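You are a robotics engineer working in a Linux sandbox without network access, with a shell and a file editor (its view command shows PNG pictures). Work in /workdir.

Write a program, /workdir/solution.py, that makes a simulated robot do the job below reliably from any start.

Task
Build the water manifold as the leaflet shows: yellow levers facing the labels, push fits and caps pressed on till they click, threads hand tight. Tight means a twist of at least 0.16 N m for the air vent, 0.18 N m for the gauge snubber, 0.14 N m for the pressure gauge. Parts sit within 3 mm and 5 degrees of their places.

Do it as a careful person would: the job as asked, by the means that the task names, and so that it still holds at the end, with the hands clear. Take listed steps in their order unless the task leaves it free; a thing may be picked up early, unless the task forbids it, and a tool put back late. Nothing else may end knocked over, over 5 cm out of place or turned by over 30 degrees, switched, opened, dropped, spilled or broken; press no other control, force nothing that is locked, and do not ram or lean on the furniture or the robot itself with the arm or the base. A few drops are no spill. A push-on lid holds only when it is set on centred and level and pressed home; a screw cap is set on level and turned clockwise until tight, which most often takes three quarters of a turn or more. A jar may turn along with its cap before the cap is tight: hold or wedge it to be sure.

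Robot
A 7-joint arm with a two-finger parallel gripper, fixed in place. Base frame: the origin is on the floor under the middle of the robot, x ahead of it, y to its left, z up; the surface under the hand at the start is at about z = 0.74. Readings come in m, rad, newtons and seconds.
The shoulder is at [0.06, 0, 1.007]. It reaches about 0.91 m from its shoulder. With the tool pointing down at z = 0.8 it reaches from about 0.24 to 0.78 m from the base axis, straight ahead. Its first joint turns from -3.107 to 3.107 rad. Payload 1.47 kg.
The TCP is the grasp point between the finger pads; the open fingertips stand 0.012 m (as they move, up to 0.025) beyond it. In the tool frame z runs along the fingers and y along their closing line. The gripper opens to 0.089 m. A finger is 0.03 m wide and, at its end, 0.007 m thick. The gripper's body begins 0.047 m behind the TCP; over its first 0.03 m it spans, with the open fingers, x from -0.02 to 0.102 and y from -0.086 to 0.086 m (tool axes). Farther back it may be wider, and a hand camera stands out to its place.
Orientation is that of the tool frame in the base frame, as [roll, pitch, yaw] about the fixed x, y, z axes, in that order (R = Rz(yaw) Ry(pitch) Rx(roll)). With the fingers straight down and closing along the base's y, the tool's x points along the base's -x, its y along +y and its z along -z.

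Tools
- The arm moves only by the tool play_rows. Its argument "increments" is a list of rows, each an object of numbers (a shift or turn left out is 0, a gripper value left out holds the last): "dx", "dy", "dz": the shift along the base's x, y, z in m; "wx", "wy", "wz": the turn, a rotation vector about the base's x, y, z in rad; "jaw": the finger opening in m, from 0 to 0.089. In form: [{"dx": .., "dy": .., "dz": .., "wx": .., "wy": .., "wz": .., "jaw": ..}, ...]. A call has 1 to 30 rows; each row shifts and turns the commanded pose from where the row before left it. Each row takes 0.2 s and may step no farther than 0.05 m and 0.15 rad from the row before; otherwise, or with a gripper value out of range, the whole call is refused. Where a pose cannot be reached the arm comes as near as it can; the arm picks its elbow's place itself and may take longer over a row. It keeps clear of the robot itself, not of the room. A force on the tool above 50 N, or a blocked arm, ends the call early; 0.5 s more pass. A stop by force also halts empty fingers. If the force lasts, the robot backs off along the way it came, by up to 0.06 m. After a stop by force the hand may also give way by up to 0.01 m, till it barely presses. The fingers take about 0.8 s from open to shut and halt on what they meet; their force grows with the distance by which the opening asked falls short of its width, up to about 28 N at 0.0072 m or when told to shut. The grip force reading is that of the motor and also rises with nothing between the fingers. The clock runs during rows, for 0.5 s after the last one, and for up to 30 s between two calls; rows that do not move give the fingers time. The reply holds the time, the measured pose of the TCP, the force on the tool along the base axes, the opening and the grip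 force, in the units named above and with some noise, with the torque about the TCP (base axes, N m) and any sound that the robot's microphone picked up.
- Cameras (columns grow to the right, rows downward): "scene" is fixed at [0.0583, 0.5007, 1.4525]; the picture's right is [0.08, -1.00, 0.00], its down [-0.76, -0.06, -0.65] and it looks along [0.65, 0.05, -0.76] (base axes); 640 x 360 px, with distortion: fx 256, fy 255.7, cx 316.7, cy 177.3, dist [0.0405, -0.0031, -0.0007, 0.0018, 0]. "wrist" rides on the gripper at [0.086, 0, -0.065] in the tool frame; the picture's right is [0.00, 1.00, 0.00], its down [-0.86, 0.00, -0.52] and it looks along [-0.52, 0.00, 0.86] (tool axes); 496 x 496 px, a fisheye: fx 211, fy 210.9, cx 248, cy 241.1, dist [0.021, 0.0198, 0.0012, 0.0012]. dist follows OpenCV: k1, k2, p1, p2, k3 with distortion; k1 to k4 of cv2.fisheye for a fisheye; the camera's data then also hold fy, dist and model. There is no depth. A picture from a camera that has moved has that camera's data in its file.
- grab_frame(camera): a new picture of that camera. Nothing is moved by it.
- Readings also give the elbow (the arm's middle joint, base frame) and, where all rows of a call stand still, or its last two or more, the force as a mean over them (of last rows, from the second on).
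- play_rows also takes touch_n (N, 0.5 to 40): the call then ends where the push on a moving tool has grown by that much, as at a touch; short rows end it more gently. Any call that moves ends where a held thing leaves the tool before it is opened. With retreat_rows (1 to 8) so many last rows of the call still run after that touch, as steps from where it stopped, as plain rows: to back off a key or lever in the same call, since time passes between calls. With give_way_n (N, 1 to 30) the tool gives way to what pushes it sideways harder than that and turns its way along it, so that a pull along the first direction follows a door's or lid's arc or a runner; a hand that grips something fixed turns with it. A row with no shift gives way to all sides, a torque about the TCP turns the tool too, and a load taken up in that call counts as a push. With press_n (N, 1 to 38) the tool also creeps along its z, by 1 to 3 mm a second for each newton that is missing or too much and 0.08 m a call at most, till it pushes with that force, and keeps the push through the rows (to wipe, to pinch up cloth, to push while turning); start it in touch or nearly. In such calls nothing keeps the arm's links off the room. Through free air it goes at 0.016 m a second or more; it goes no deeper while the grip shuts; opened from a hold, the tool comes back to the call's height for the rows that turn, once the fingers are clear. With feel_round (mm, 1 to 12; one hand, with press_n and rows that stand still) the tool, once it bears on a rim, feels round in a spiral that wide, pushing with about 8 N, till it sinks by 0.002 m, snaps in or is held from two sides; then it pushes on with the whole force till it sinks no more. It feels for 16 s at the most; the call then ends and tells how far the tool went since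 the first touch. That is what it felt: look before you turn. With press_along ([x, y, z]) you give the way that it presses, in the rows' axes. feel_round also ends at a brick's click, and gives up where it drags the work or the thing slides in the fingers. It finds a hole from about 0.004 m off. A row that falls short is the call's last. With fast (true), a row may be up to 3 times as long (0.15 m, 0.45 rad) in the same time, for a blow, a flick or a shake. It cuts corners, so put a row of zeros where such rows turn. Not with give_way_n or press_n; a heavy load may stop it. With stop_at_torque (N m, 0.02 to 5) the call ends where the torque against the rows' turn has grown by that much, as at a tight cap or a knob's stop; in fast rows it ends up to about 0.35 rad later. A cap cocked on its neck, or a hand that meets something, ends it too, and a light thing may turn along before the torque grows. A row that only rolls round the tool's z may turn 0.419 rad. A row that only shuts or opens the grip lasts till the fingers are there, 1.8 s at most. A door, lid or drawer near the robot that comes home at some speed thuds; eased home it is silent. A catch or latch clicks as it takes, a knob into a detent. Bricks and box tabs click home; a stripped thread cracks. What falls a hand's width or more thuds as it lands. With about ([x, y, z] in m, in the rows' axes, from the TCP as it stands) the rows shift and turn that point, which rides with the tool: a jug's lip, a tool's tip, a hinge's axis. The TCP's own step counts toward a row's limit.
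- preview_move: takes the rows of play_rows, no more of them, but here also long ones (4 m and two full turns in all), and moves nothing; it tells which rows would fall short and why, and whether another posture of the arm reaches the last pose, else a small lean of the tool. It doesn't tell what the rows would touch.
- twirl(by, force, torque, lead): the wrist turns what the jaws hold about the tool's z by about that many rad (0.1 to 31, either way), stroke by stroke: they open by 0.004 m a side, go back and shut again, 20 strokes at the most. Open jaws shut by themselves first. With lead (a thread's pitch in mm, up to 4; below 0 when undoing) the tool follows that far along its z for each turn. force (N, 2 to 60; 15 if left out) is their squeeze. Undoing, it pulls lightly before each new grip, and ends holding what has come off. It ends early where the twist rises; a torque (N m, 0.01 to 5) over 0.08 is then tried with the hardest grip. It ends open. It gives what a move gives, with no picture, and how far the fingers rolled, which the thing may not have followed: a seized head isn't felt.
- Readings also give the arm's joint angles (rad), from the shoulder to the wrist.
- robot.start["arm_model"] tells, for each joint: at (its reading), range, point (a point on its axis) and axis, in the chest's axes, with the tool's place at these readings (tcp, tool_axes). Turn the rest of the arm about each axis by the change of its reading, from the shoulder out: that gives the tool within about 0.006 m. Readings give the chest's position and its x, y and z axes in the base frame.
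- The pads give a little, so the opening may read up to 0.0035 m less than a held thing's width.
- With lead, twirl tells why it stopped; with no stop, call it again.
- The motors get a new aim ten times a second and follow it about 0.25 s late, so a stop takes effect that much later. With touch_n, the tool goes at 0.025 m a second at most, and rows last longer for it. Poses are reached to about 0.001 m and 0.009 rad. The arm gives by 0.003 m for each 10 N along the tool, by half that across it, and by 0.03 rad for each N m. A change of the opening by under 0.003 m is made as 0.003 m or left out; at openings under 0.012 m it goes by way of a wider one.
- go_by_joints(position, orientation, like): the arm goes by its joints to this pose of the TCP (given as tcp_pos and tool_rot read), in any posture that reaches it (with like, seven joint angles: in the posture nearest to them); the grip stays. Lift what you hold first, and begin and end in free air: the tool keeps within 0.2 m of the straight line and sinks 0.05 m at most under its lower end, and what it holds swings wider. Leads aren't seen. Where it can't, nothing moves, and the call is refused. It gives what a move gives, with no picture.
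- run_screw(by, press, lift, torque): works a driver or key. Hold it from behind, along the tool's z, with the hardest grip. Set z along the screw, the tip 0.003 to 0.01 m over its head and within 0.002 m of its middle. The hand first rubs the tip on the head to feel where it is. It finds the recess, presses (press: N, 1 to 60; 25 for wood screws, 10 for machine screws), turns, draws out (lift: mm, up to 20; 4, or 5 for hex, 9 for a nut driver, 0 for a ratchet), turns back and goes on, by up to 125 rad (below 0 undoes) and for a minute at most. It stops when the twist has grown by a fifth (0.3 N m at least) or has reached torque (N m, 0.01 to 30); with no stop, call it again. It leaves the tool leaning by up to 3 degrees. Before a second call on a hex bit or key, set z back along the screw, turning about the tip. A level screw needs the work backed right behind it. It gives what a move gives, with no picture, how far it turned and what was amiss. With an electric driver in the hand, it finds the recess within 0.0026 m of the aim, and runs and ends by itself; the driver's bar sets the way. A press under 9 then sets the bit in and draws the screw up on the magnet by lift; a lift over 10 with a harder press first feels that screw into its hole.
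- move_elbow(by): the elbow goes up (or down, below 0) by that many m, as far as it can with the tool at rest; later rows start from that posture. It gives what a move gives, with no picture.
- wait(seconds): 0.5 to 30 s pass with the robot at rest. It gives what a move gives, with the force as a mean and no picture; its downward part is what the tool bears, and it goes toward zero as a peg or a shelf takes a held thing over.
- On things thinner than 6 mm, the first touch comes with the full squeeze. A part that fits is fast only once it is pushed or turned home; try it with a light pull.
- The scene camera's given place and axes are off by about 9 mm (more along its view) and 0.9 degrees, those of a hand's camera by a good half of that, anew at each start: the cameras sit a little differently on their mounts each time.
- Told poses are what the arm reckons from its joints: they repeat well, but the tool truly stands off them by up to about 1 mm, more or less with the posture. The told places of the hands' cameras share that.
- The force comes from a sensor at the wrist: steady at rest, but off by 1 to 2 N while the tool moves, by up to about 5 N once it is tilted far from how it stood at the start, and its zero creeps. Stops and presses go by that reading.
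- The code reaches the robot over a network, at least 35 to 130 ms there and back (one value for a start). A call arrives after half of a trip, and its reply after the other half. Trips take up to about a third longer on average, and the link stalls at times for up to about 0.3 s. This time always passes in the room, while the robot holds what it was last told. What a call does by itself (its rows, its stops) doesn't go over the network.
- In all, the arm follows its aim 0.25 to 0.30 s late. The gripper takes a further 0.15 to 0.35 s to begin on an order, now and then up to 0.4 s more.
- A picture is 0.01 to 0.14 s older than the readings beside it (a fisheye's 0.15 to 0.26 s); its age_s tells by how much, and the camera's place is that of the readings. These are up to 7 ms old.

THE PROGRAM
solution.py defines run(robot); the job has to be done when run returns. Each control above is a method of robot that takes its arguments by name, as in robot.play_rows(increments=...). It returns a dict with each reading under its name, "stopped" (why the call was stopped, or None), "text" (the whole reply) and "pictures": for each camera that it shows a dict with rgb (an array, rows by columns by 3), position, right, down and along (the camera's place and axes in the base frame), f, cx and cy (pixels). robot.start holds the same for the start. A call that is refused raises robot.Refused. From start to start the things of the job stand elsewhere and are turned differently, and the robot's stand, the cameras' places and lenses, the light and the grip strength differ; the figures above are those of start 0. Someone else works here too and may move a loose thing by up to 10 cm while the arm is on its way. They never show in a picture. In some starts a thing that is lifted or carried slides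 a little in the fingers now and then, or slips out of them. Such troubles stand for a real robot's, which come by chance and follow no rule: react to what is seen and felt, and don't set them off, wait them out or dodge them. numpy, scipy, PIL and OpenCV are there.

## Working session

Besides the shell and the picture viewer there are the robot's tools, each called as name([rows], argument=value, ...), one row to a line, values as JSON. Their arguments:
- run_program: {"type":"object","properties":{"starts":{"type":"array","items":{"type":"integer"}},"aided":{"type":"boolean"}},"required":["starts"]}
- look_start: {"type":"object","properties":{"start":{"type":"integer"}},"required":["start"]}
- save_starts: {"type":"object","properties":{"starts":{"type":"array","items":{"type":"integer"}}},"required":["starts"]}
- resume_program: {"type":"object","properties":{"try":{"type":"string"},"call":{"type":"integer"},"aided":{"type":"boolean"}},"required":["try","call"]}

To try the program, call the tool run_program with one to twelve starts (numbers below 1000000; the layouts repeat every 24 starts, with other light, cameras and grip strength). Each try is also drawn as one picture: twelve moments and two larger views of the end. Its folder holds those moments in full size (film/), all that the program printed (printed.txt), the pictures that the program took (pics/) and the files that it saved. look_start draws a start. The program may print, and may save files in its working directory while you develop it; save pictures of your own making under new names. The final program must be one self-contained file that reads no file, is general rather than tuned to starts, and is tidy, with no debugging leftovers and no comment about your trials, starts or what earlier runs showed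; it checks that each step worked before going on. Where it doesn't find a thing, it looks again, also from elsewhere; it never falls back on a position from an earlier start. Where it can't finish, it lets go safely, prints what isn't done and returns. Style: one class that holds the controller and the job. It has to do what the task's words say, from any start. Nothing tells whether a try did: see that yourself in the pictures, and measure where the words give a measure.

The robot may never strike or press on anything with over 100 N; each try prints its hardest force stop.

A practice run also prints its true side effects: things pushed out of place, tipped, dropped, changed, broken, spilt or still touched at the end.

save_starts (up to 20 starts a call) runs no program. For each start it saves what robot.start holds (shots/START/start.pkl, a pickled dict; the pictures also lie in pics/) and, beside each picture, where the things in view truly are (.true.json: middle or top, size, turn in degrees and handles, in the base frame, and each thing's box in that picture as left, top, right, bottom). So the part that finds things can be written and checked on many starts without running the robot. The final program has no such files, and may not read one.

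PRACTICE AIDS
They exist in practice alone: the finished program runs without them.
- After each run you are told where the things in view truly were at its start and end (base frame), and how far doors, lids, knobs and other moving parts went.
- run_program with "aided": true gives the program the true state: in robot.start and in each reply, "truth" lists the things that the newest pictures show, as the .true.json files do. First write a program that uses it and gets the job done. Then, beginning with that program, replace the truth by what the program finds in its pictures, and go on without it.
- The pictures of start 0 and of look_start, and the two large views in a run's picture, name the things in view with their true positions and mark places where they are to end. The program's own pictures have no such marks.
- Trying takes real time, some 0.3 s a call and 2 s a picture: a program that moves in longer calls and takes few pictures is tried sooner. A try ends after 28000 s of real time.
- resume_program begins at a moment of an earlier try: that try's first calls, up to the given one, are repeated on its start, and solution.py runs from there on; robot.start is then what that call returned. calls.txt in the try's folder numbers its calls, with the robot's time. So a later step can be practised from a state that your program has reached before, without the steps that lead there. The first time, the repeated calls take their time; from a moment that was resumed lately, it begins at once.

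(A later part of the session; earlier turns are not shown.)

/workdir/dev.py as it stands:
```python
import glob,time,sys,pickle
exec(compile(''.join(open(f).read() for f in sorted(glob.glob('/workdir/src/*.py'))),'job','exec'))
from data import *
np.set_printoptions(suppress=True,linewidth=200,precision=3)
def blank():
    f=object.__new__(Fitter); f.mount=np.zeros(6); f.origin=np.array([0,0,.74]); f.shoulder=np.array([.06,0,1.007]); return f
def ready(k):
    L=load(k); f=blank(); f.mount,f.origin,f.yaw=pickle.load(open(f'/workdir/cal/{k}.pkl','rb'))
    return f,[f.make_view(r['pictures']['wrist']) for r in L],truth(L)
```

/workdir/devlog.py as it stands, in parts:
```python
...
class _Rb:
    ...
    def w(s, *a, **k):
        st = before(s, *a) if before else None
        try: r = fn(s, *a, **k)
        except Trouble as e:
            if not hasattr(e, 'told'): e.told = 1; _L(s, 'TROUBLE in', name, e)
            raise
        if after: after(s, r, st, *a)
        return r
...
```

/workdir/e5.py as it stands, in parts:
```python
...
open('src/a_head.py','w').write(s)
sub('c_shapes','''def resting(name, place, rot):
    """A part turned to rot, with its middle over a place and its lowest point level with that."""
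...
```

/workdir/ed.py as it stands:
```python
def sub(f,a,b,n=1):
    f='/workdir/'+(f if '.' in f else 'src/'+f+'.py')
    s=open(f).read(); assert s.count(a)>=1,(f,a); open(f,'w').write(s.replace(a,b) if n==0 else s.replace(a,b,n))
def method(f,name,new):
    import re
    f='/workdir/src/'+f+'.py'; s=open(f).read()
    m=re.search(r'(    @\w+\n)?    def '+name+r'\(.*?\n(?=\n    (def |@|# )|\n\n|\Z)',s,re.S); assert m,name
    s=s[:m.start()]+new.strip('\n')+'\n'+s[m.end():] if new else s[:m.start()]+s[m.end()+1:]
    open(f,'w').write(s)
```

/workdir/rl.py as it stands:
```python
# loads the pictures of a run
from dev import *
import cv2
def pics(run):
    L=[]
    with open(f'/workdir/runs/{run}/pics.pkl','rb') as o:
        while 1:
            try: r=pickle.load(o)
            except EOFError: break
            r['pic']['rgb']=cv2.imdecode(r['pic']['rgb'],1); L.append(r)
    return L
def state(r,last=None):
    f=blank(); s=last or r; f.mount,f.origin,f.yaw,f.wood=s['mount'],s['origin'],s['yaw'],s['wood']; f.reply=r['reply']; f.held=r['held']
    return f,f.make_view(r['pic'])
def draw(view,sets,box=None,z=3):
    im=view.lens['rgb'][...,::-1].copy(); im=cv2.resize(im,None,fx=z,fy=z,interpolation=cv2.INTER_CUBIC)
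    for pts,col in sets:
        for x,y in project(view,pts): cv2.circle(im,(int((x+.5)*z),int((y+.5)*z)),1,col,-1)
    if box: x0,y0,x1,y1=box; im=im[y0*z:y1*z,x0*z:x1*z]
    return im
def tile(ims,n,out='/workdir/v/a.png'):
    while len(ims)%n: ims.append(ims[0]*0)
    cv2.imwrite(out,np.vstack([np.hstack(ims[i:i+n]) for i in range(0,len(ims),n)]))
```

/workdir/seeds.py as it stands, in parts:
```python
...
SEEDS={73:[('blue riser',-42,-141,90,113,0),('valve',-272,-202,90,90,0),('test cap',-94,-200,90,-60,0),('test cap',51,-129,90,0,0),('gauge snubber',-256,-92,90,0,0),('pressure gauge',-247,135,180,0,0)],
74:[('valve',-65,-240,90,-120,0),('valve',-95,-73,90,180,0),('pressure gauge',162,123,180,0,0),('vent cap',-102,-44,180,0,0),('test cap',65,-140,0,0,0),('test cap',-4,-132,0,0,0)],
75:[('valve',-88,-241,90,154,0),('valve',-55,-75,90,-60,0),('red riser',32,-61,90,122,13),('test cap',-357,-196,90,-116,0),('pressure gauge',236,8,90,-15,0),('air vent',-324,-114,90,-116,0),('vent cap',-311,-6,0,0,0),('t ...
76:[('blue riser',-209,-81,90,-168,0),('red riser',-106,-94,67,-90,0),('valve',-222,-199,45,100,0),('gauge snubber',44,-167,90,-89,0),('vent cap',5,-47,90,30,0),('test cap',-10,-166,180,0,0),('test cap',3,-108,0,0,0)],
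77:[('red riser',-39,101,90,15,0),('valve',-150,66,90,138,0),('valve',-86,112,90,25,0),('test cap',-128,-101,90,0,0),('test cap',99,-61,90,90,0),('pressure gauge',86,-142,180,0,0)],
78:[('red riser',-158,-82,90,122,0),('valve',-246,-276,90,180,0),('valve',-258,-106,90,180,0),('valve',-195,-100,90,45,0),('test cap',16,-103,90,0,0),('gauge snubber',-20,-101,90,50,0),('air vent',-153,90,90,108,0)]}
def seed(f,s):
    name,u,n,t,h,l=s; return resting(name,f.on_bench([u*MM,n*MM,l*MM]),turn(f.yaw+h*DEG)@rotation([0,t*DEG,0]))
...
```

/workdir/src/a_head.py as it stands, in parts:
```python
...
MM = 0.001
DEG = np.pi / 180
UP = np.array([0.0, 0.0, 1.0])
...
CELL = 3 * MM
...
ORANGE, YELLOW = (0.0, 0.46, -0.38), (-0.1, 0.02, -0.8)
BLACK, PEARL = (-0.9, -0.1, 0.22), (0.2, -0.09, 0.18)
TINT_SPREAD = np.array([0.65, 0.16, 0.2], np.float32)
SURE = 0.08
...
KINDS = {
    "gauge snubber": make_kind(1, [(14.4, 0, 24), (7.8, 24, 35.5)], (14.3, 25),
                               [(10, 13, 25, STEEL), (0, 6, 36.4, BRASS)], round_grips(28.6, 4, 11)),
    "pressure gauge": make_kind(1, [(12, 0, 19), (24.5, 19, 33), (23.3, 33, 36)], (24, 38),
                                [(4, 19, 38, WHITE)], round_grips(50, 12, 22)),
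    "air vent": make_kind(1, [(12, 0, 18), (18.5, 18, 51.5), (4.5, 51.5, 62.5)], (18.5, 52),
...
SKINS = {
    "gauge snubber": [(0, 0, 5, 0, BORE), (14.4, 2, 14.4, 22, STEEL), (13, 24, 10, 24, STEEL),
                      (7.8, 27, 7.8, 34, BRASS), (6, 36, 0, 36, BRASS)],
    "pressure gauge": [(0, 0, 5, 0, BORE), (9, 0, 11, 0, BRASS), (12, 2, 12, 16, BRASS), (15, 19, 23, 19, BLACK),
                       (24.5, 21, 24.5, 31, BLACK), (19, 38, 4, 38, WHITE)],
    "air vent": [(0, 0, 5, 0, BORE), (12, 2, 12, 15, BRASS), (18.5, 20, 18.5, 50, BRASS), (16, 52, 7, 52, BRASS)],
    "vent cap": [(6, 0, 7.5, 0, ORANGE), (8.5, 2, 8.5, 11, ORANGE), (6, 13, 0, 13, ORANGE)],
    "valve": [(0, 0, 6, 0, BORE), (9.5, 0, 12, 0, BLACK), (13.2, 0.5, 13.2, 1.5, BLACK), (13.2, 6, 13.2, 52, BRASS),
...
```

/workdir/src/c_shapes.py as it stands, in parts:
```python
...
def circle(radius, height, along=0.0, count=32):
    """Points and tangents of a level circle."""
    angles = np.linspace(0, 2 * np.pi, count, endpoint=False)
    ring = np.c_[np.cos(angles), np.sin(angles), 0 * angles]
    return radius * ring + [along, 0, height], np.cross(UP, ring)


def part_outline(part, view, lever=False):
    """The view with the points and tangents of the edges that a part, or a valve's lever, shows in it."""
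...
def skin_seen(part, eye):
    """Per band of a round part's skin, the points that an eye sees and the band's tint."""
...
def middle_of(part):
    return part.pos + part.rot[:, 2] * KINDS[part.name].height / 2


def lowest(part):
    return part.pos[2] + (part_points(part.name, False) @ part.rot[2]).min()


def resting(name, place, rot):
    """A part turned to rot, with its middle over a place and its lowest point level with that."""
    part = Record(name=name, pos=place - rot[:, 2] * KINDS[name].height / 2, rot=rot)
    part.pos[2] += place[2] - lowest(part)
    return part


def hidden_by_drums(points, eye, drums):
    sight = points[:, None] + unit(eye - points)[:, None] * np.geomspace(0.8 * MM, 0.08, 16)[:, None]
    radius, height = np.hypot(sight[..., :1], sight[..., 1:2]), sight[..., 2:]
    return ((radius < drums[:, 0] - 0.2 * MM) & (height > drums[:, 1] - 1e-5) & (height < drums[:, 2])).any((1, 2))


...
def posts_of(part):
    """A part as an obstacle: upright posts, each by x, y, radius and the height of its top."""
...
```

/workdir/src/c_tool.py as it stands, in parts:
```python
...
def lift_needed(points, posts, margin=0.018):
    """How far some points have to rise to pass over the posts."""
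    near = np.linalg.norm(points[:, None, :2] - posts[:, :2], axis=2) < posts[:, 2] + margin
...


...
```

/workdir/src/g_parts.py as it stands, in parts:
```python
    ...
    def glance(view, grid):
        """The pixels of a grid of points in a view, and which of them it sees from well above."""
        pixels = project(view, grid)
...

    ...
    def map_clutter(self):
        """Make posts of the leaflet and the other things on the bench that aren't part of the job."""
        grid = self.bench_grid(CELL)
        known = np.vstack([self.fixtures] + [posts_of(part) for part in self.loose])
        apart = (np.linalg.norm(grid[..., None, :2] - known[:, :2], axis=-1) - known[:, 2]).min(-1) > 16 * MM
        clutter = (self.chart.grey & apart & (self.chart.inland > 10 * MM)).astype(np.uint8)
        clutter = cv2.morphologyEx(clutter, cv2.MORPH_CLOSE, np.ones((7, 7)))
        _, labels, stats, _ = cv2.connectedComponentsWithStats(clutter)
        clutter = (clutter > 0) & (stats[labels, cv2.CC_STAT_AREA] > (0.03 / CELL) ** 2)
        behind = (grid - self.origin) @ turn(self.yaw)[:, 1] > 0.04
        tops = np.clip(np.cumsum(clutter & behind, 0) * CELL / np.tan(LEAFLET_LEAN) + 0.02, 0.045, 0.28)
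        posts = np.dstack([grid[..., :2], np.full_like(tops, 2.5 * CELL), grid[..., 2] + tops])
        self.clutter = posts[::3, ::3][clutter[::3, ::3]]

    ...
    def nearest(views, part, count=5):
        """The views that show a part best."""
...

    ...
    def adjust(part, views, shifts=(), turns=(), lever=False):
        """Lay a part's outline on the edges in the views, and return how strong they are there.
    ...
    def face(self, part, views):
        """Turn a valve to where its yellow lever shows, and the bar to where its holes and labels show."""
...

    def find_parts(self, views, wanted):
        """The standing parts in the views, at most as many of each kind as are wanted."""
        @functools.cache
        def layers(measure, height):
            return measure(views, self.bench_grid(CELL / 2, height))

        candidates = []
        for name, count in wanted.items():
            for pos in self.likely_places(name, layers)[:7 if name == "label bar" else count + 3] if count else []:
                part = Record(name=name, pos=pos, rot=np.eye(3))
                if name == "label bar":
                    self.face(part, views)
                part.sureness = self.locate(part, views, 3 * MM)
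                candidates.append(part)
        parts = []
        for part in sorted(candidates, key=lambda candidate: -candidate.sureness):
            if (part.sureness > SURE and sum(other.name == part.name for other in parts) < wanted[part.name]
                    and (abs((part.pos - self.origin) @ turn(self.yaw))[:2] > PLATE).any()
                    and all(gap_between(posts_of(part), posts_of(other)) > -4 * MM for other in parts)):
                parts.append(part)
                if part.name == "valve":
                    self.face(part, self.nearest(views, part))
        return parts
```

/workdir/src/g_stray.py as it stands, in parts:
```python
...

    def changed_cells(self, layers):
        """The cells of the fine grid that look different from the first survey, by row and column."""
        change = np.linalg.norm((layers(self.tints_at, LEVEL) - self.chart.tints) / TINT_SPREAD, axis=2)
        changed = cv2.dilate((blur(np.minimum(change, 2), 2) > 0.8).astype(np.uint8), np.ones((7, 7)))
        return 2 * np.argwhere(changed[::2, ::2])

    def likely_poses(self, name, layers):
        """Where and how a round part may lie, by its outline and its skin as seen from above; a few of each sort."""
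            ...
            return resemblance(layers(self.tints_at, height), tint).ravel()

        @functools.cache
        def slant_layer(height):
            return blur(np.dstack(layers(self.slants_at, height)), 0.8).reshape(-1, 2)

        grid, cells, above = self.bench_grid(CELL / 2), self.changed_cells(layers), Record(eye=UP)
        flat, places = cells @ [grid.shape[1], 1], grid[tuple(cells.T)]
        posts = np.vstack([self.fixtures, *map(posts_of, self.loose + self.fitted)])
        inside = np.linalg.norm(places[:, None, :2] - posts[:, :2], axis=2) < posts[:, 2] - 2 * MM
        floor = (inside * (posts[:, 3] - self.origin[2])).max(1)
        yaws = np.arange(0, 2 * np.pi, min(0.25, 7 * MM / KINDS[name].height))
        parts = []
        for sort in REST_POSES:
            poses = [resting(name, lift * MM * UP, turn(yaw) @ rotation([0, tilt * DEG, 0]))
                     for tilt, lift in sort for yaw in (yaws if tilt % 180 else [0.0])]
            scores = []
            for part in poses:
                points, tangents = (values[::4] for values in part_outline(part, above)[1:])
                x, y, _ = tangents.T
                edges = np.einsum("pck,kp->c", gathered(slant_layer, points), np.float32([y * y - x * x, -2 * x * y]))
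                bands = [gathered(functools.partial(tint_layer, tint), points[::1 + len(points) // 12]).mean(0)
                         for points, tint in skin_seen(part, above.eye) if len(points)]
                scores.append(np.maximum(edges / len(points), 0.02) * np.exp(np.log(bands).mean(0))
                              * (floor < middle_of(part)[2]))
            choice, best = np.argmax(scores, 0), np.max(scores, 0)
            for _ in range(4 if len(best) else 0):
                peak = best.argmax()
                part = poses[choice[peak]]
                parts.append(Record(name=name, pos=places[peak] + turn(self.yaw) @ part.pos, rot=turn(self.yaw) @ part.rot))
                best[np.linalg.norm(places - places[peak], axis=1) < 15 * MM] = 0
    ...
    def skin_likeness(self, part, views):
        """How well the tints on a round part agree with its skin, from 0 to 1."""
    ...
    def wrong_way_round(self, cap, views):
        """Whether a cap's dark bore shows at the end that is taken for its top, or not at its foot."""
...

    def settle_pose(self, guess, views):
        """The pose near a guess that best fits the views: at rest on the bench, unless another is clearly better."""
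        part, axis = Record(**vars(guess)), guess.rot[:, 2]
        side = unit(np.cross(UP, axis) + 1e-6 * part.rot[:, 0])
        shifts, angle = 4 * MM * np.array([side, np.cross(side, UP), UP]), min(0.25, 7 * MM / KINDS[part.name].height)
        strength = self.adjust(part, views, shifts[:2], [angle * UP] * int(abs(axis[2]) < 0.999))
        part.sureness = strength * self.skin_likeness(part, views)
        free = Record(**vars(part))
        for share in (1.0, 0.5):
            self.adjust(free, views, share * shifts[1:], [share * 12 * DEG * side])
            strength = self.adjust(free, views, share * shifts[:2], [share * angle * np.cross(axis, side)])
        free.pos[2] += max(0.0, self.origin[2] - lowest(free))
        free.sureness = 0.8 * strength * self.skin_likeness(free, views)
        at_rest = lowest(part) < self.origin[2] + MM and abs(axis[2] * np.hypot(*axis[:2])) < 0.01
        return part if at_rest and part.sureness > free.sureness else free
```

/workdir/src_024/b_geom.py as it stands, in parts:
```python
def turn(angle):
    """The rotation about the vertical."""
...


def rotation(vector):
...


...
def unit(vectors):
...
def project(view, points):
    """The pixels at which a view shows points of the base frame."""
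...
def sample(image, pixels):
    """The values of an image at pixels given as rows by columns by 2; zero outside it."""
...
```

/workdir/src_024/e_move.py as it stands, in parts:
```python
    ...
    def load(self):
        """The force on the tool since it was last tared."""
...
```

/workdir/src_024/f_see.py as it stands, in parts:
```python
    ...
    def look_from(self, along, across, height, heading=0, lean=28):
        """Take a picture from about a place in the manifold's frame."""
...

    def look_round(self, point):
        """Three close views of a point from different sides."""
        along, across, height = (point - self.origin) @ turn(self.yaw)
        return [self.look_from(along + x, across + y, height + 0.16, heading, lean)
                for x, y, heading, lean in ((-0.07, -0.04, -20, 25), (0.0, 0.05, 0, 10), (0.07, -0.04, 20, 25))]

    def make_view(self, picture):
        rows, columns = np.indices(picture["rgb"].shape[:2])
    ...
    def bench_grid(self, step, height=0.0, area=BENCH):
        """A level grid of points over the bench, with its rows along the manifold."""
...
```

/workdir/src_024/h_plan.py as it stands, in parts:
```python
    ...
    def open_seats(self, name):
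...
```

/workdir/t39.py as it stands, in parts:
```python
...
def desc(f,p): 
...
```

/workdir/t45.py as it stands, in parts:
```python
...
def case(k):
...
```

View /workdir/v/a.png

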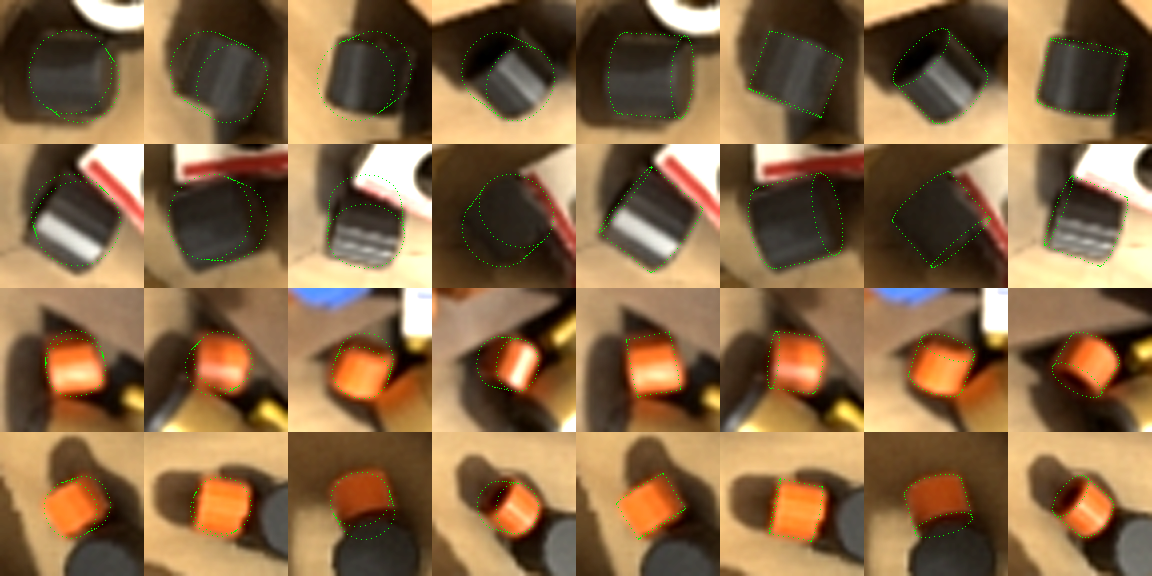

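```bash
cd /workdir; cat > t48.py <<'E'
from t45 import *
R=[]
for k in SEEDS:
    S=[s for s in SEEDS[k] if 'cap' in s[0]]
    if not S: continue
    f,V,V2=case(k)
    L=[(seed(f,s),s[3]) for s in S]+[(p,0) for p in f.loose if 'cap' in p.name][:2]
    for p,t in L:
        vs=f.nearest(V+V2,p,8); m=middle_of(p); m[2]=f.origin[2]; H=[]
        for tilt,yaw in [(0,0)]+[(90,y) for y in range(0,180,20)]:
            q=resting(p.name,m,turn(yaw*DEG)@rotation([0,tilt*DEG,0]))
            f.adjust(q,vs[:6],4*MM*np.eye(3)[:2],[12*DEG*UP]*(tilt>0)); H.append(q)
        small=[]
        for v in vs:
            x,y=project(v,m).astype(int); x0,y0=max(0,x-40),max(0,y-40); w=Record(**vars(v)); w.lens=dict(v.lens); w.lens['cx']-=x0; w.lens['cy']-=y0
            for a in ('mask','tones','edges'): setattr(w,a,getattr(v,a)[y0:y0+80,x0:x0+80].copy())
            w.lens['rgb']=v.lens['rgb'][y0:y0+80,x0:x0+80].copy(); small.append(w)
        R.append((k,t,H,small,f.wood))
pickle.dump(R,open('cal/caps.pkl','wb')); print(len(R))
E
time python3 t48.py
cat > t49.py <<'E'
from rl import *
R=pickle.load(open('cal/caps.pkl','rb')); f=blank()
def slopes(v,pts,tan):
    px=project(v,pts); x,y=unit(project(v,pts+1e-5*tan)-px).T; T=sample(v.edges,px[None])[0]
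    return np.sqrt(np.maximum((T*np.c_[y*y,-x*y,x*x]).sum(1),0)),np.sqrt(np.maximum((T*np.c_[x*x,x*y,y*y]).sum(1),0)),px
sat=lambda s,k=.15:s/(s+k)
def meas(p,vs):
    out=[]
    for v in vs:
        _,pts,tan=part_outline(p,v); a,c,px=slopes(v,pts,tan)
        hull=cv2.convexHull(px.astype(np.float32)); sil=np.array([abs(cv2.pointPolygonTest(hull,(float(x),float(y)),True))<.4 for x,y in px])
        r,_,h=KINDS[p.name].drums[0]; e=(v.eye-p.pos)@p.rot
        ring=circle(1,0,count=40)[0]; ring=ring[ring@unit(e)>.45*np.hypot(*unit(e)[:2])+.2]
        side=np.vstack([r*ring+z*h*UP for z in (.3,.5,.7)]); rough=[]; stripes=[]
        if len(side):
            sa,sc,_=slopes(v,p.pos+side@p.rot.T,np.tile(p.rot[:,2],(len(side),1))); rough+=list(sc); stripes=sa-sc
        if abs(unit(e)[2])>.6:
            disc=np.vstack([circle(s*r,h*(e[2]>0),count=24)[0] for s in (.15,.35)]); da,dc,_=slopes(v,p.pos+disc@p.rot.T,np.tile(p.rot[:,0],(len(disc),1))); rough+=list(np.hypot(da,dc))
        coh=(a*a-c*c)/(a*a+c*c+1e-9)
        out.append([(sat(a)-sat(c)).mean(),(sat(a)-sat(c))[sil].mean(),(sat(a)*np.maximum(coh,0)**4)[sil].mean(),(sat(a,.05)*np.maximum(coh,0)**4).mean(),(sat(a,.05)*np.maximum(coh,0)**8)[sil].mean(),np.exp(-8*np.mean(rough))])
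    return np.mean(out,0)
if __name__=='__main__':
  for k,t,H,vs,wood in sorted(R,key=lambda r:r[1]):
    M=np.array([meas(p,vs[:6]) for p in H]); b=1+M[1:,2].argmax()
    print(k,H[0].name[:4],t,(M[b]/M[0]).round(2))
E
python3 t49.py
```

```text
27
73 test 0 [0.42 0.49 0.45 0.43 0.4  1.01]
73 test 0 [0.42 0.49 0.43 0.42 0.37 0.99]
74 test 0 [0.45 0.53 0.5  0.47 0.43 1.04]
74 test 0 [0.42 0.53 0.46 0.43 0.39 1.01]
74 test 0 [0.4  0.46 0.44 0.42 0.37 0.97]
74 test 0 [0.43 0.5  0.47 0.46 0.43 0.98]
75 vent 0 [0.48 0.58 0.53 0.49 0.44 0.79]
75 test 0 [0.43 0.52 0.47 0.44 0.42 0.95]
75 test 0 [0.44 0.52 0.48 0.45 0.4  1.05]
75 test 0 [0.39 0.49 0.45 0.42 0.4  0.93]
76 test 0 [0.42 0.49 0.41 0.39 0.36 1.01]
76 test 0 [0.47 0.55 0.48 0.45 0.4  1.03]
77 test 0 [0.4  0.5  0.42 0.4  0.35 1.06]
77 test 0 [0.5  0.54 0.54 0.53 0.48 0.93]
78 test 0 [0.47 0.55 0.5  0.47 0.44 1.03]
100 test 0 [0.49 0.55 0.51 0.49 0.45 0.91]
100 test 0 [0.41 0.5  0.47 0.44 0.42 0.96]
73 test 90 [1.1  1.15 1.22 1.17 1.31 1.45]
73 test 90 [0.96 1.1  1.23 1.12 1.3  1.94]
75 test 90 [1.28 1.22 1.3  1.33 1.34 1.35]
76 vent 90 [0.75 0.86 0.94 0.84 0.94 1.81]
77 test 90 [1.53 1.57 1.57 1.47 1.72 2.26]
77 test 90 [1.5  1.92 2.14 1.62 2.76 1.09]
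78 test 90 [1.02 1.05 1.28 1.21 1.42 1.1 ]
100 vent 90 [0.89 0.9  0.94 0.95 0.97 1.6 ]
74 vent 180 [0.39 0.49 0.48 0.43 0.4  1.68]
76 test 180 [0.45 0.53 0.48 0.46 0.39 0.92]
real	0m23.362s
user	0m24.905s
sys	0m1.657s
```

```bash
cd /workdir; cat > e6.py <<'E'
from ed import *
method('g_stray','settle_pose','''
    def rate(self, part, views, strength):
        """Put a cap the right way round, and note how sure a pose is; lying parts show weaker edges."""
        if "cap" in part.name and self.wrong_way_round(part, views):
            part = flipped(part)
        part.sureness = strength * self.skin_likeness(part, views) * (1 + 0.6 * np.hypot(*part.rot[:2, 2]) ** 2)
        return part

    def settle_pose(self, guess, views):
        """The pose near a guess that best fits the views: at rest on the bench, unless another is clearly better."""
        part, axis, kind = Record(**vars(guess)), guess.rot[:, 2], KINDS[guess.name]
        side = unit(np.cross(UP, axis) + 1e-6 * part.rot[:, 0])
        shifts, angle = 4 * MM * np.array([side, np.cross(side, UP), UP]), min(0.25, 7 * MM / kind.height)
        part = self.rate(part, views, self.adjust(part, views, shifts[:2], [angle * UP] * int(abs(axis[2]) < 0.999)))
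        free = Record(**vars(part))
        for share in (1.0, 0.5):
            self.adjust(free, views, share * shifts[1:], [share * 12 * DEG * side])
            strength = self.adjust(free, views, share * shifts[:2], [share * angle * np.cross(axis, side)])
        free.pos[2] += max(0.0, self.origin[2] - lowest(free))
        free = self.rate(free, views, 0.8 * strength)
        at_rest = lowest(part) < self.origin[2] + kind.foot * axis[2] + MM and abs(axis[2]) * np.hypot(*axis[:2]) < 0.01
        return part if at_rest and part.sureness > free.sureness else free

    def in_the_clear(self, part):
        """Whether a part's axis keeps out of all that is known to be on the bench."""
        posts = np.vstack([self.fixtures, *map(posts_of, self.loose + self.fitted)])
        axis = part.pos + np.linspace(0, KINDS[part.name].height, 12)[:, None] * part.rot[:, 2]
        return self.in_rack(part) or lift_needed(axis, posts, 0.0) < -2 * MM

    def in_rack(self, part):
        return "riser" in part.name and self.stands(part) and all(
            np.linalg.norm(part.pos - other.pos) > 0.015 for other in self.loose)

    def stands(self, part):
        """Whether a part stands upright on the bench or in its rack."""
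        return part.rot[2, 2] > 0.999 and abs(part.pos[2] - self.origin[2] - KINDS[part.name].foot) < MM

    def missing(self, name):
        return len(self.open_seats(name)) - sum(part.name == name for part in self.loose)

    def find_strays(self, views, guesses, layers):
        """Look for the missing round parts in any pose, and make sure of each from close by."""
        for name in SKINS:
            guesses = guesses + (self.likely_poses(name, layers) if self.missing(name) else [])
        guesses = [self.settle_pose(guess, self.nearest(views, guess)) for guess in guesses if self.in_the_clear(guess)]
        guesses, misses = sorted(guesses, key=lambda guess: -guess.sureness), 0
        while misses < 4:
            guesses = [guess for guess in guesses
                       if self.missing(guess.name) and guess.sureness > SURE / 2 and self.in_the_clear(guess)]
            if not guesses:
                break
            middle = middle_of(guesses[0])
            close = self.look_round(middle) + self.nearest(views, guesses[0], 3)
            near = [np.linalg.norm(middle_of(guess) - middle) < 0.02 for guess in guesses]
            rivals = list(itertools.compress(guesses, near))[:6]
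            guesses = list(itertools.compress(guesses, np.logical_not(near)))
            part = max((self.settle_pose(rival, close) for rival in rivals + [flipped(rivals[0])]),
                       key=lambda rival: rival.sureness)
            if part.sureness > SURE:
                self.face(part, close)
                self.loose.append(part)
            else:
                misses += 1
''')
sub('g_stray','''                         for points, tint in skin_seen(part, above.eye) if len(points)]''','''                         for skin, tint in skin_seen(part, above.eye) if len(skin)]''')
sub('g_stray','points[::1 + len(points) // 12]).mean(0)','skin[::1 + len(skin) // 12]).mean(0)')
sub('g_stray','''        posts = np.vstack([self.fixtures, *map(posts_of, self.loose + self.fitted)])
        inside''','''        posts = self.known_posts()
        inside''')
sub('g_stray','''        posts = np.vstack([self.fixtures, *map(posts_of, self.loose + self.fitted)])
        axis''','''        axis''')
sub('g_stray','lift_needed(axis, posts, 0.0)','lift_needed(axis, self.known_posts(), 0.0)')
sub('g_stray','''    def changed_cells(''','''    def known_posts(self):
        return np.vstack([self.fixtures, *map(posts_of, self.loose + self.fitted)])

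    def changed_cells(''')
sub('g_parts','known = np.vstack([self.fixtures] + [posts_of(part) for part in self.loose])','known = self.known_posts()')
sub('c_shapes','''def hidden_by_drums(''','''def flipped(part):
    """A round part turned end for end in its place."""
    return Record(name=part.name, pos=2 * middle_of(part) - part.pos, rot=part.rot * [1, -1, -1])


def hidden_by_drums(''')
method('f_see','look_round','''
    def look_round(self, point):
        """Four close views of a point from different sides."""
        along, across, height = (point - self.origin) @ turn(self.yaw)
        return [self.look_from(along + x, across + y, height + 0.15, heading, lean) for x, y, heading, lean
                in ((-0.11, -0.01, -25, 20), (0.0, 0.09, 0, 0), (0.11, -0.01, 25, 20), (0.0, -0.11, 0, 25))]
''')
sub('g_parts','''    def find_parts(self, views, wanted):
        """The standing parts in the views, at most as many of each kind as are wanted."""
        @functools.cache
        def layers(measure, height):
            return measure(views, self.bench_grid(CELL / 2, height))

''','''    def layers_of(self, views):
        """A function that gives a measure of the views on the fine grid at any height."""
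        return functools.cache(lambda measure, height: measure(views, self.bench_grid(CELL / 2, height)))

    def find_parts(self, views, wanted, layers):
        """The standing parts in the views, at most as many of each kind as are wanted."""
''')
sub('a_head','''"vent cap": [(6, 0, 7.5, 0, ORANGE), (8.5, 2, 8.5, 11, ORANGE)''','''"vent cap": [(6, 0, 7.5, 0, RUST), (8.5, 2, 8.5, 11, RUST)''')
sub('a_head','BLACK, PEARL = (-0.9, -0.1, 0.22), (0.2, -0.09, 0.18)','BLACK, PEARL, RUST = (-0.9, -0.1, 0.22), (0.2, -0.09, 0.18), (-0.3, 0.46, -0.3)')
E
python3 e6.py; cat > t46.py <<'E'
from t45 import *
for k in map(int,sys.argv[1:]):
    f,V,V2=case(k); t0=time.time(); layers=f.layers_of(V); n0=len(f.loose)
    new=f.find_parts(V,{n:len(f.open_seats(n)) for n in KINDS},layers)
    new=[p for p in new if all(np.linalg.norm(p.pos-q.pos)>.002 for q in f.loose)]
    looks=[]
    def lr(m): looks.append(m); return f.nearest(V2 or V,Record(pos=m),4)
    f.look_round=lr; f.find_strays(V,new,layers); S=list(SEEDS[k]); out=[]
    for p in f.loose[n0:]:
        s=[s for s in S if s[0]==p.name and np.linalg.norm((middle_of(p)-f.origin)@turn(f.yaw)[:,:2]*1e3-s[1:3])<12]
        if s: S.remove(s[0])
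        out.append(p.name[-9:]+' '+desc(f,p)+(' (t%d h%d)'%s[0][3:5] if s else ' NEW'))
    print(k,'%.0fs looks %d'%(time.time()-t0,len(looks)),'missing',{n:f.missing(n) for n in KINDS if f.missing(n)},'unfound seeds',S); print('   '+'\n   '.join(' | '.join(out[i:i+3]) for i in range(0,len(out),3)),flush=True)
    pickle.dump(vars(f)|{'look_round':0},open('cal/f%s.pkl'%k,'wb'))
E
export OMP_NUM_THREADS=1; (python3 t46.py 73 75 97 74 99 > o1.txt 2>&1 &  python3 t46.py 76 98 100 77 78 > o2.txt 2>&1; wait); cat o1.txt o2.txt
```

```text
Still running in the background as job /tmp/bash_jobs.1000/42f9e1de5e1f (pid 7389).
```

```bash
cd /workdir; sleep 420; cat o1.txt o2.txt
```

```text
job:1094: RuntimeWarning: Mean of empty slice.
numpy/_core/_methods.py:144: RuntimeWarning: invalid value encountered in scalar divide
  ret = ret.dtype.type(ret / rcount)
73 187s looks 8 missing {'air vent': 1, 'vent cap': 1, 'test cap': 1} unfound seeds []
   lue riser  -40 -140  9 t 89 h 114 s0.26 (t90 h113) | ure gauge -247  135 18 t180 h   0 s0.20 (t180 h0) | e snubber -256  -92 14 t 89 h  -6 s0.15 (t90 h0)
   test cap  -92 -199 12 t 89 h -62 s0.17 (t90 h-60) | lue riser -271 -144 59 t  0 h   0 s0.13 NEW | test cap   53 -128 13 t 85 h   7 s0.13 (t90 h0)
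   valve -272 -202 13 t 89 h  90 s0.12 (t90 h90) | red riser -223 -145 59 t  0 h   0 s0.11 NEW
75 183s looks 8 missing {'gauge snubber': 1} unfound seeds [('red riser', 32, -61, 90, 122, 13)]
   test cap -358 -196 12 t 90 h  64 s0.33 (t90 h-116) | ure gauge  236    7 24 t 89 h -15 s0.23 (t90 h-15) | valve  -89 -240 13 t 89 h 154 s0.26 (t90 h154)
   test cap    2 -290  9 t  0 h   0 s0.19 (t0 h0) | air vent -324 -113 19 t 89 h-117 s0.14 (t90 h-116) | vent cap -311   -6  6 t  0 h   0 s0.16 (t0 h0)
   valve  -56  -77 13 t 89 h -56 s0.14 (t90 h-60) | red riser   49  -86 22 t 88 h -56 s0.10 NEW
97 61s looks 1 missing {} unfound seeds []
   air vent -198  117 19 t 89 h 150 s0.14 (t90 h150)
74 156s looks 7 missing {'air vent': 1, 'red riser': 1} unfound seeds []
   ure gauge  162  123 18 t180 h   0 s0.21 (t180 h0) | valve  -95  -73 13 t 89 h-173 s0.24 (t90 h180) | test cap   64 -140  9 t  0 h   0 s0.19 (t0 h0)
   valve  -62 -241 13 t 89 h-121 s0.16 (t90 h-120) | vent cap -102  -45  6 t180 h   0 s0.17 (t180 h0) | test cap   -4 -132  9 t  0 h   0 s0.17 (t0 h0)
   test cap  361  -82 25 t 70 h-178 s0.13 NEW
99 44s looks 1 missing {} unfound seeds []
   e snubber  195 -220 14 t 89 h 160 s0.14 (t90 h165)
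job:1094: RuntimeWarning: Mean of empty slice.
numpy/_core/_methods.py:144: RuntimeWarning: invalid value encountered in scalar divide
  ret = ret.dtype.type(ret / rcount)
76 196s looks 12 missing {'valve': 1, 'red riser': 1, 'label bar': 1, 'test cap': 1} unfound seeds [('red riser', -106, -94, 67, -90, 0)]
   test cap    3 -108  9 t  0 h   0 s0.23 (t0 h0) | test cap  138 -186  9 t  0 h   0 s0.19 NEW | test cap   -9 -165  9 t180 h   0 s0.21 (t180 h0)
   ure gauge   99 -135 18 t  0 h   0 s0.30 NEW | vent cap    5  -47  9 t 89 h  40 s0.17 (t90 h30) | valve -222 -199 31 t 43 h 107 s0.14 (t45 h100)
   lue riser -209  -80  9 t 90 h-170 s0.18 (t90 h-168) | e snubber   44 -167 14 t 89 h -88 s0.21 (t90 h-89)
98 50s looks 1 missing {} unfound seeds []
   valve  -80  -82 13 t 89 h-177 s0.16 (t90 h180)
100 59s looks 2 missing {} unfound seeds []
   vent cap  -90  -72  9 t 90 h -29 s0.19 (t90 h0) | valve   58 -238 29 t  0 h   0 s0.14 NEW
77 208s looks 9 missing {'air vent': 1} unfound seeds []
   red riser  -39  101  9 t 89 h  16 s0.20 (t90 h15) | e snubber  -47 -109 23 t 41 h  -3 s0.20 NEW | valve  -84  110 13 t 89 h-162 s0.19 (t90 h25)
   test cap   98  -62 12 t 90 h  83 s0.18 (t90 h90) | lue riser  -47 -145 59 t  0 h   0 s0.14 NEW | ure gauge   86 -142 18 t180 h   0 s0.14 (t180 h0)
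   test cap -128 -101 12 t 89 h -90 s0.13 (t90 h0) | valve -153   66 13 t 89 h 136 s0.13 (t90 h138) | vent cap  107 -169  6 t  0 h   0 s0.15 NEW
78 177s looks 12 missing {} unfound seeds []
   vent cap -230   35  6 t  0 h 180 s0.25 NEW | test cap  215 -220  9 t  0 h   0 s0.21 NEW | valve -247 -277 13 t 89 h 179 s0.18 (t90 h180)
   red riser -156  -82  9 t 89 h 123 s0.20 (t90 h122) | test cap -233 -224 10 t  0 h 180 s0.16 NEW | e snubber  -20 -101 14 t 89 h  49 s0.13 (t90 h50)
   valve -259 -108 13 t 89 h-173 s0.14 (t90 h180) | air vent -153   89 19 t 89 h 107 s0.15 (t90 h108) | valve -194 -101 13 t 89 h  43 s0.14 (t90 h45)
   test cap  364  -81 21 t124 h  27 s0.12 NEW | test cap   20 -103 12 t 90 h-177 s0.10 (t90 h0) | ure gauge  220  -66 33 t  6 h-153 s0.20 NEW
```

```bash
cd /workdir; cat > t50.py <<'E'
from t45 import *
ims=[]
for k in map(int,sys.argv[1:]):
    f,V,V2=case(k); vars(f).update(pickle.load(open('cal/f%s.pkl'%k,'rb')))
    g=f.bench_grid(1.2*MM,.012); px,val=zip(*(f.glance(v,g) for v in V+V2))
    d=np.array([np.where(m,np.linalg.norm(g[...,:2]-v.eye[:2],axis=2),9) for v,m in zip(V+V2,val)]); b=d.argmin(0); im=np.zeros(g.shape,np.uint8)
    for j,v in enumerate(V+V2): im[b==j]=sample(v.lens['rgb'],px[j])[b==j]
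    im=cv2.convertScaleAbs(im[::-1,:,::-1],alpha=1.4).copy()
    for p in f.loose:
        u,n,_=(middle_of(p)-f.origin)@turn(f.yaw); cv2.circle(im,(int((u+.4)/.0012),int((.26-n)/.0012)),2,(0,255,0),-1)
    ims.append(im)
tile(ims,2)
E
python3 t50.py 73 74 77 76
```

```text
(no output)
```

View /workdir/v/a.png

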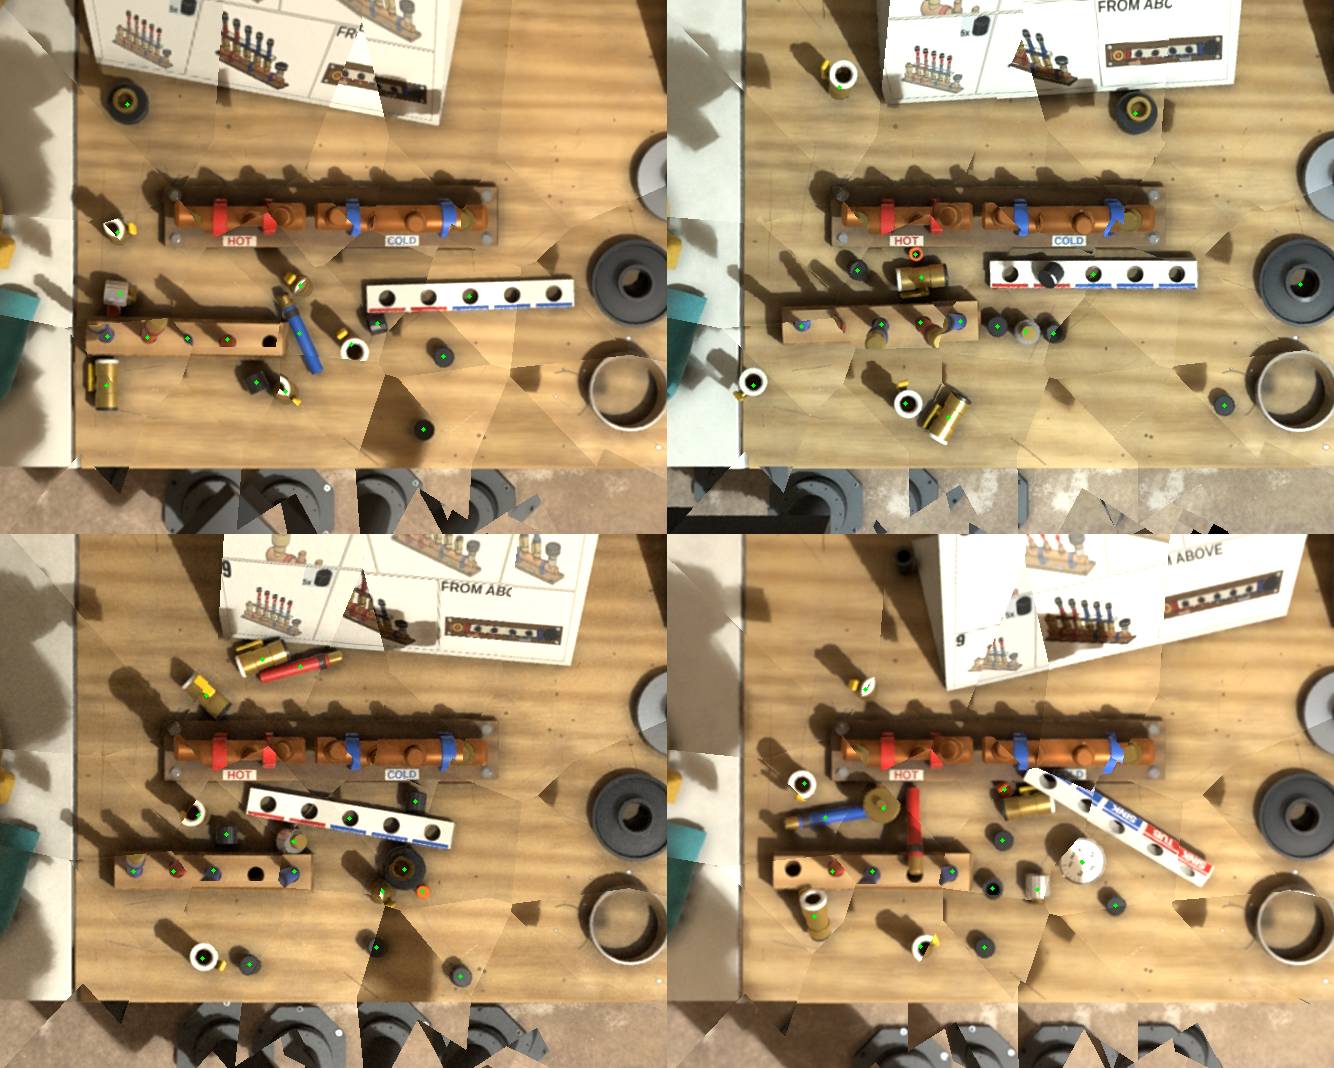

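```bash
cd /workdir; ls runs/023_start73; for k in 73 74 75 76 77 78; do grep -h "DROP" runs/023_start$k/trace.txt | grep -E "air vent" | cut -c1-90; done; cat > t51.py <<'E'
import cv2,numpy as np,glob
ims=[]
for k in (73,74,77):
    F=sorted(glob.glob('/workdir/runs/023_start%d/film/*'%k)); im=cv2.imread('/workdir/runs/023_start%d/film.png'%k); ims.append(im[600:])
cv2.imwrite('/workdir/v/a.png',np.vstack(ims))
E
python3 t51.py
```

```text
calls.txt
film
film.png
pics
pics.pkl
printed.txt
solution.py
trace.txt
168 316 DROP 12 15 air vent [-159.9    6.9   86.7] yaw 112.1 tilt 0.1
160 291 DROP 7 13 air vent [-190.1 -111.8  101.8] yaw 29.8 tilt 0.3
169 305 DROP 8 16 air vent [-165.1  -25.3   87.3] yaw 82.4 tilt 0.4
170 317 DROP 11 12 air vent [-165.3    0.4   99.2] yaw -7.3 tilt 0.0
163 306 DROP 8 14 air vent [-146.    27.6   87.6] yaw 127.7 tilt 0.3
```

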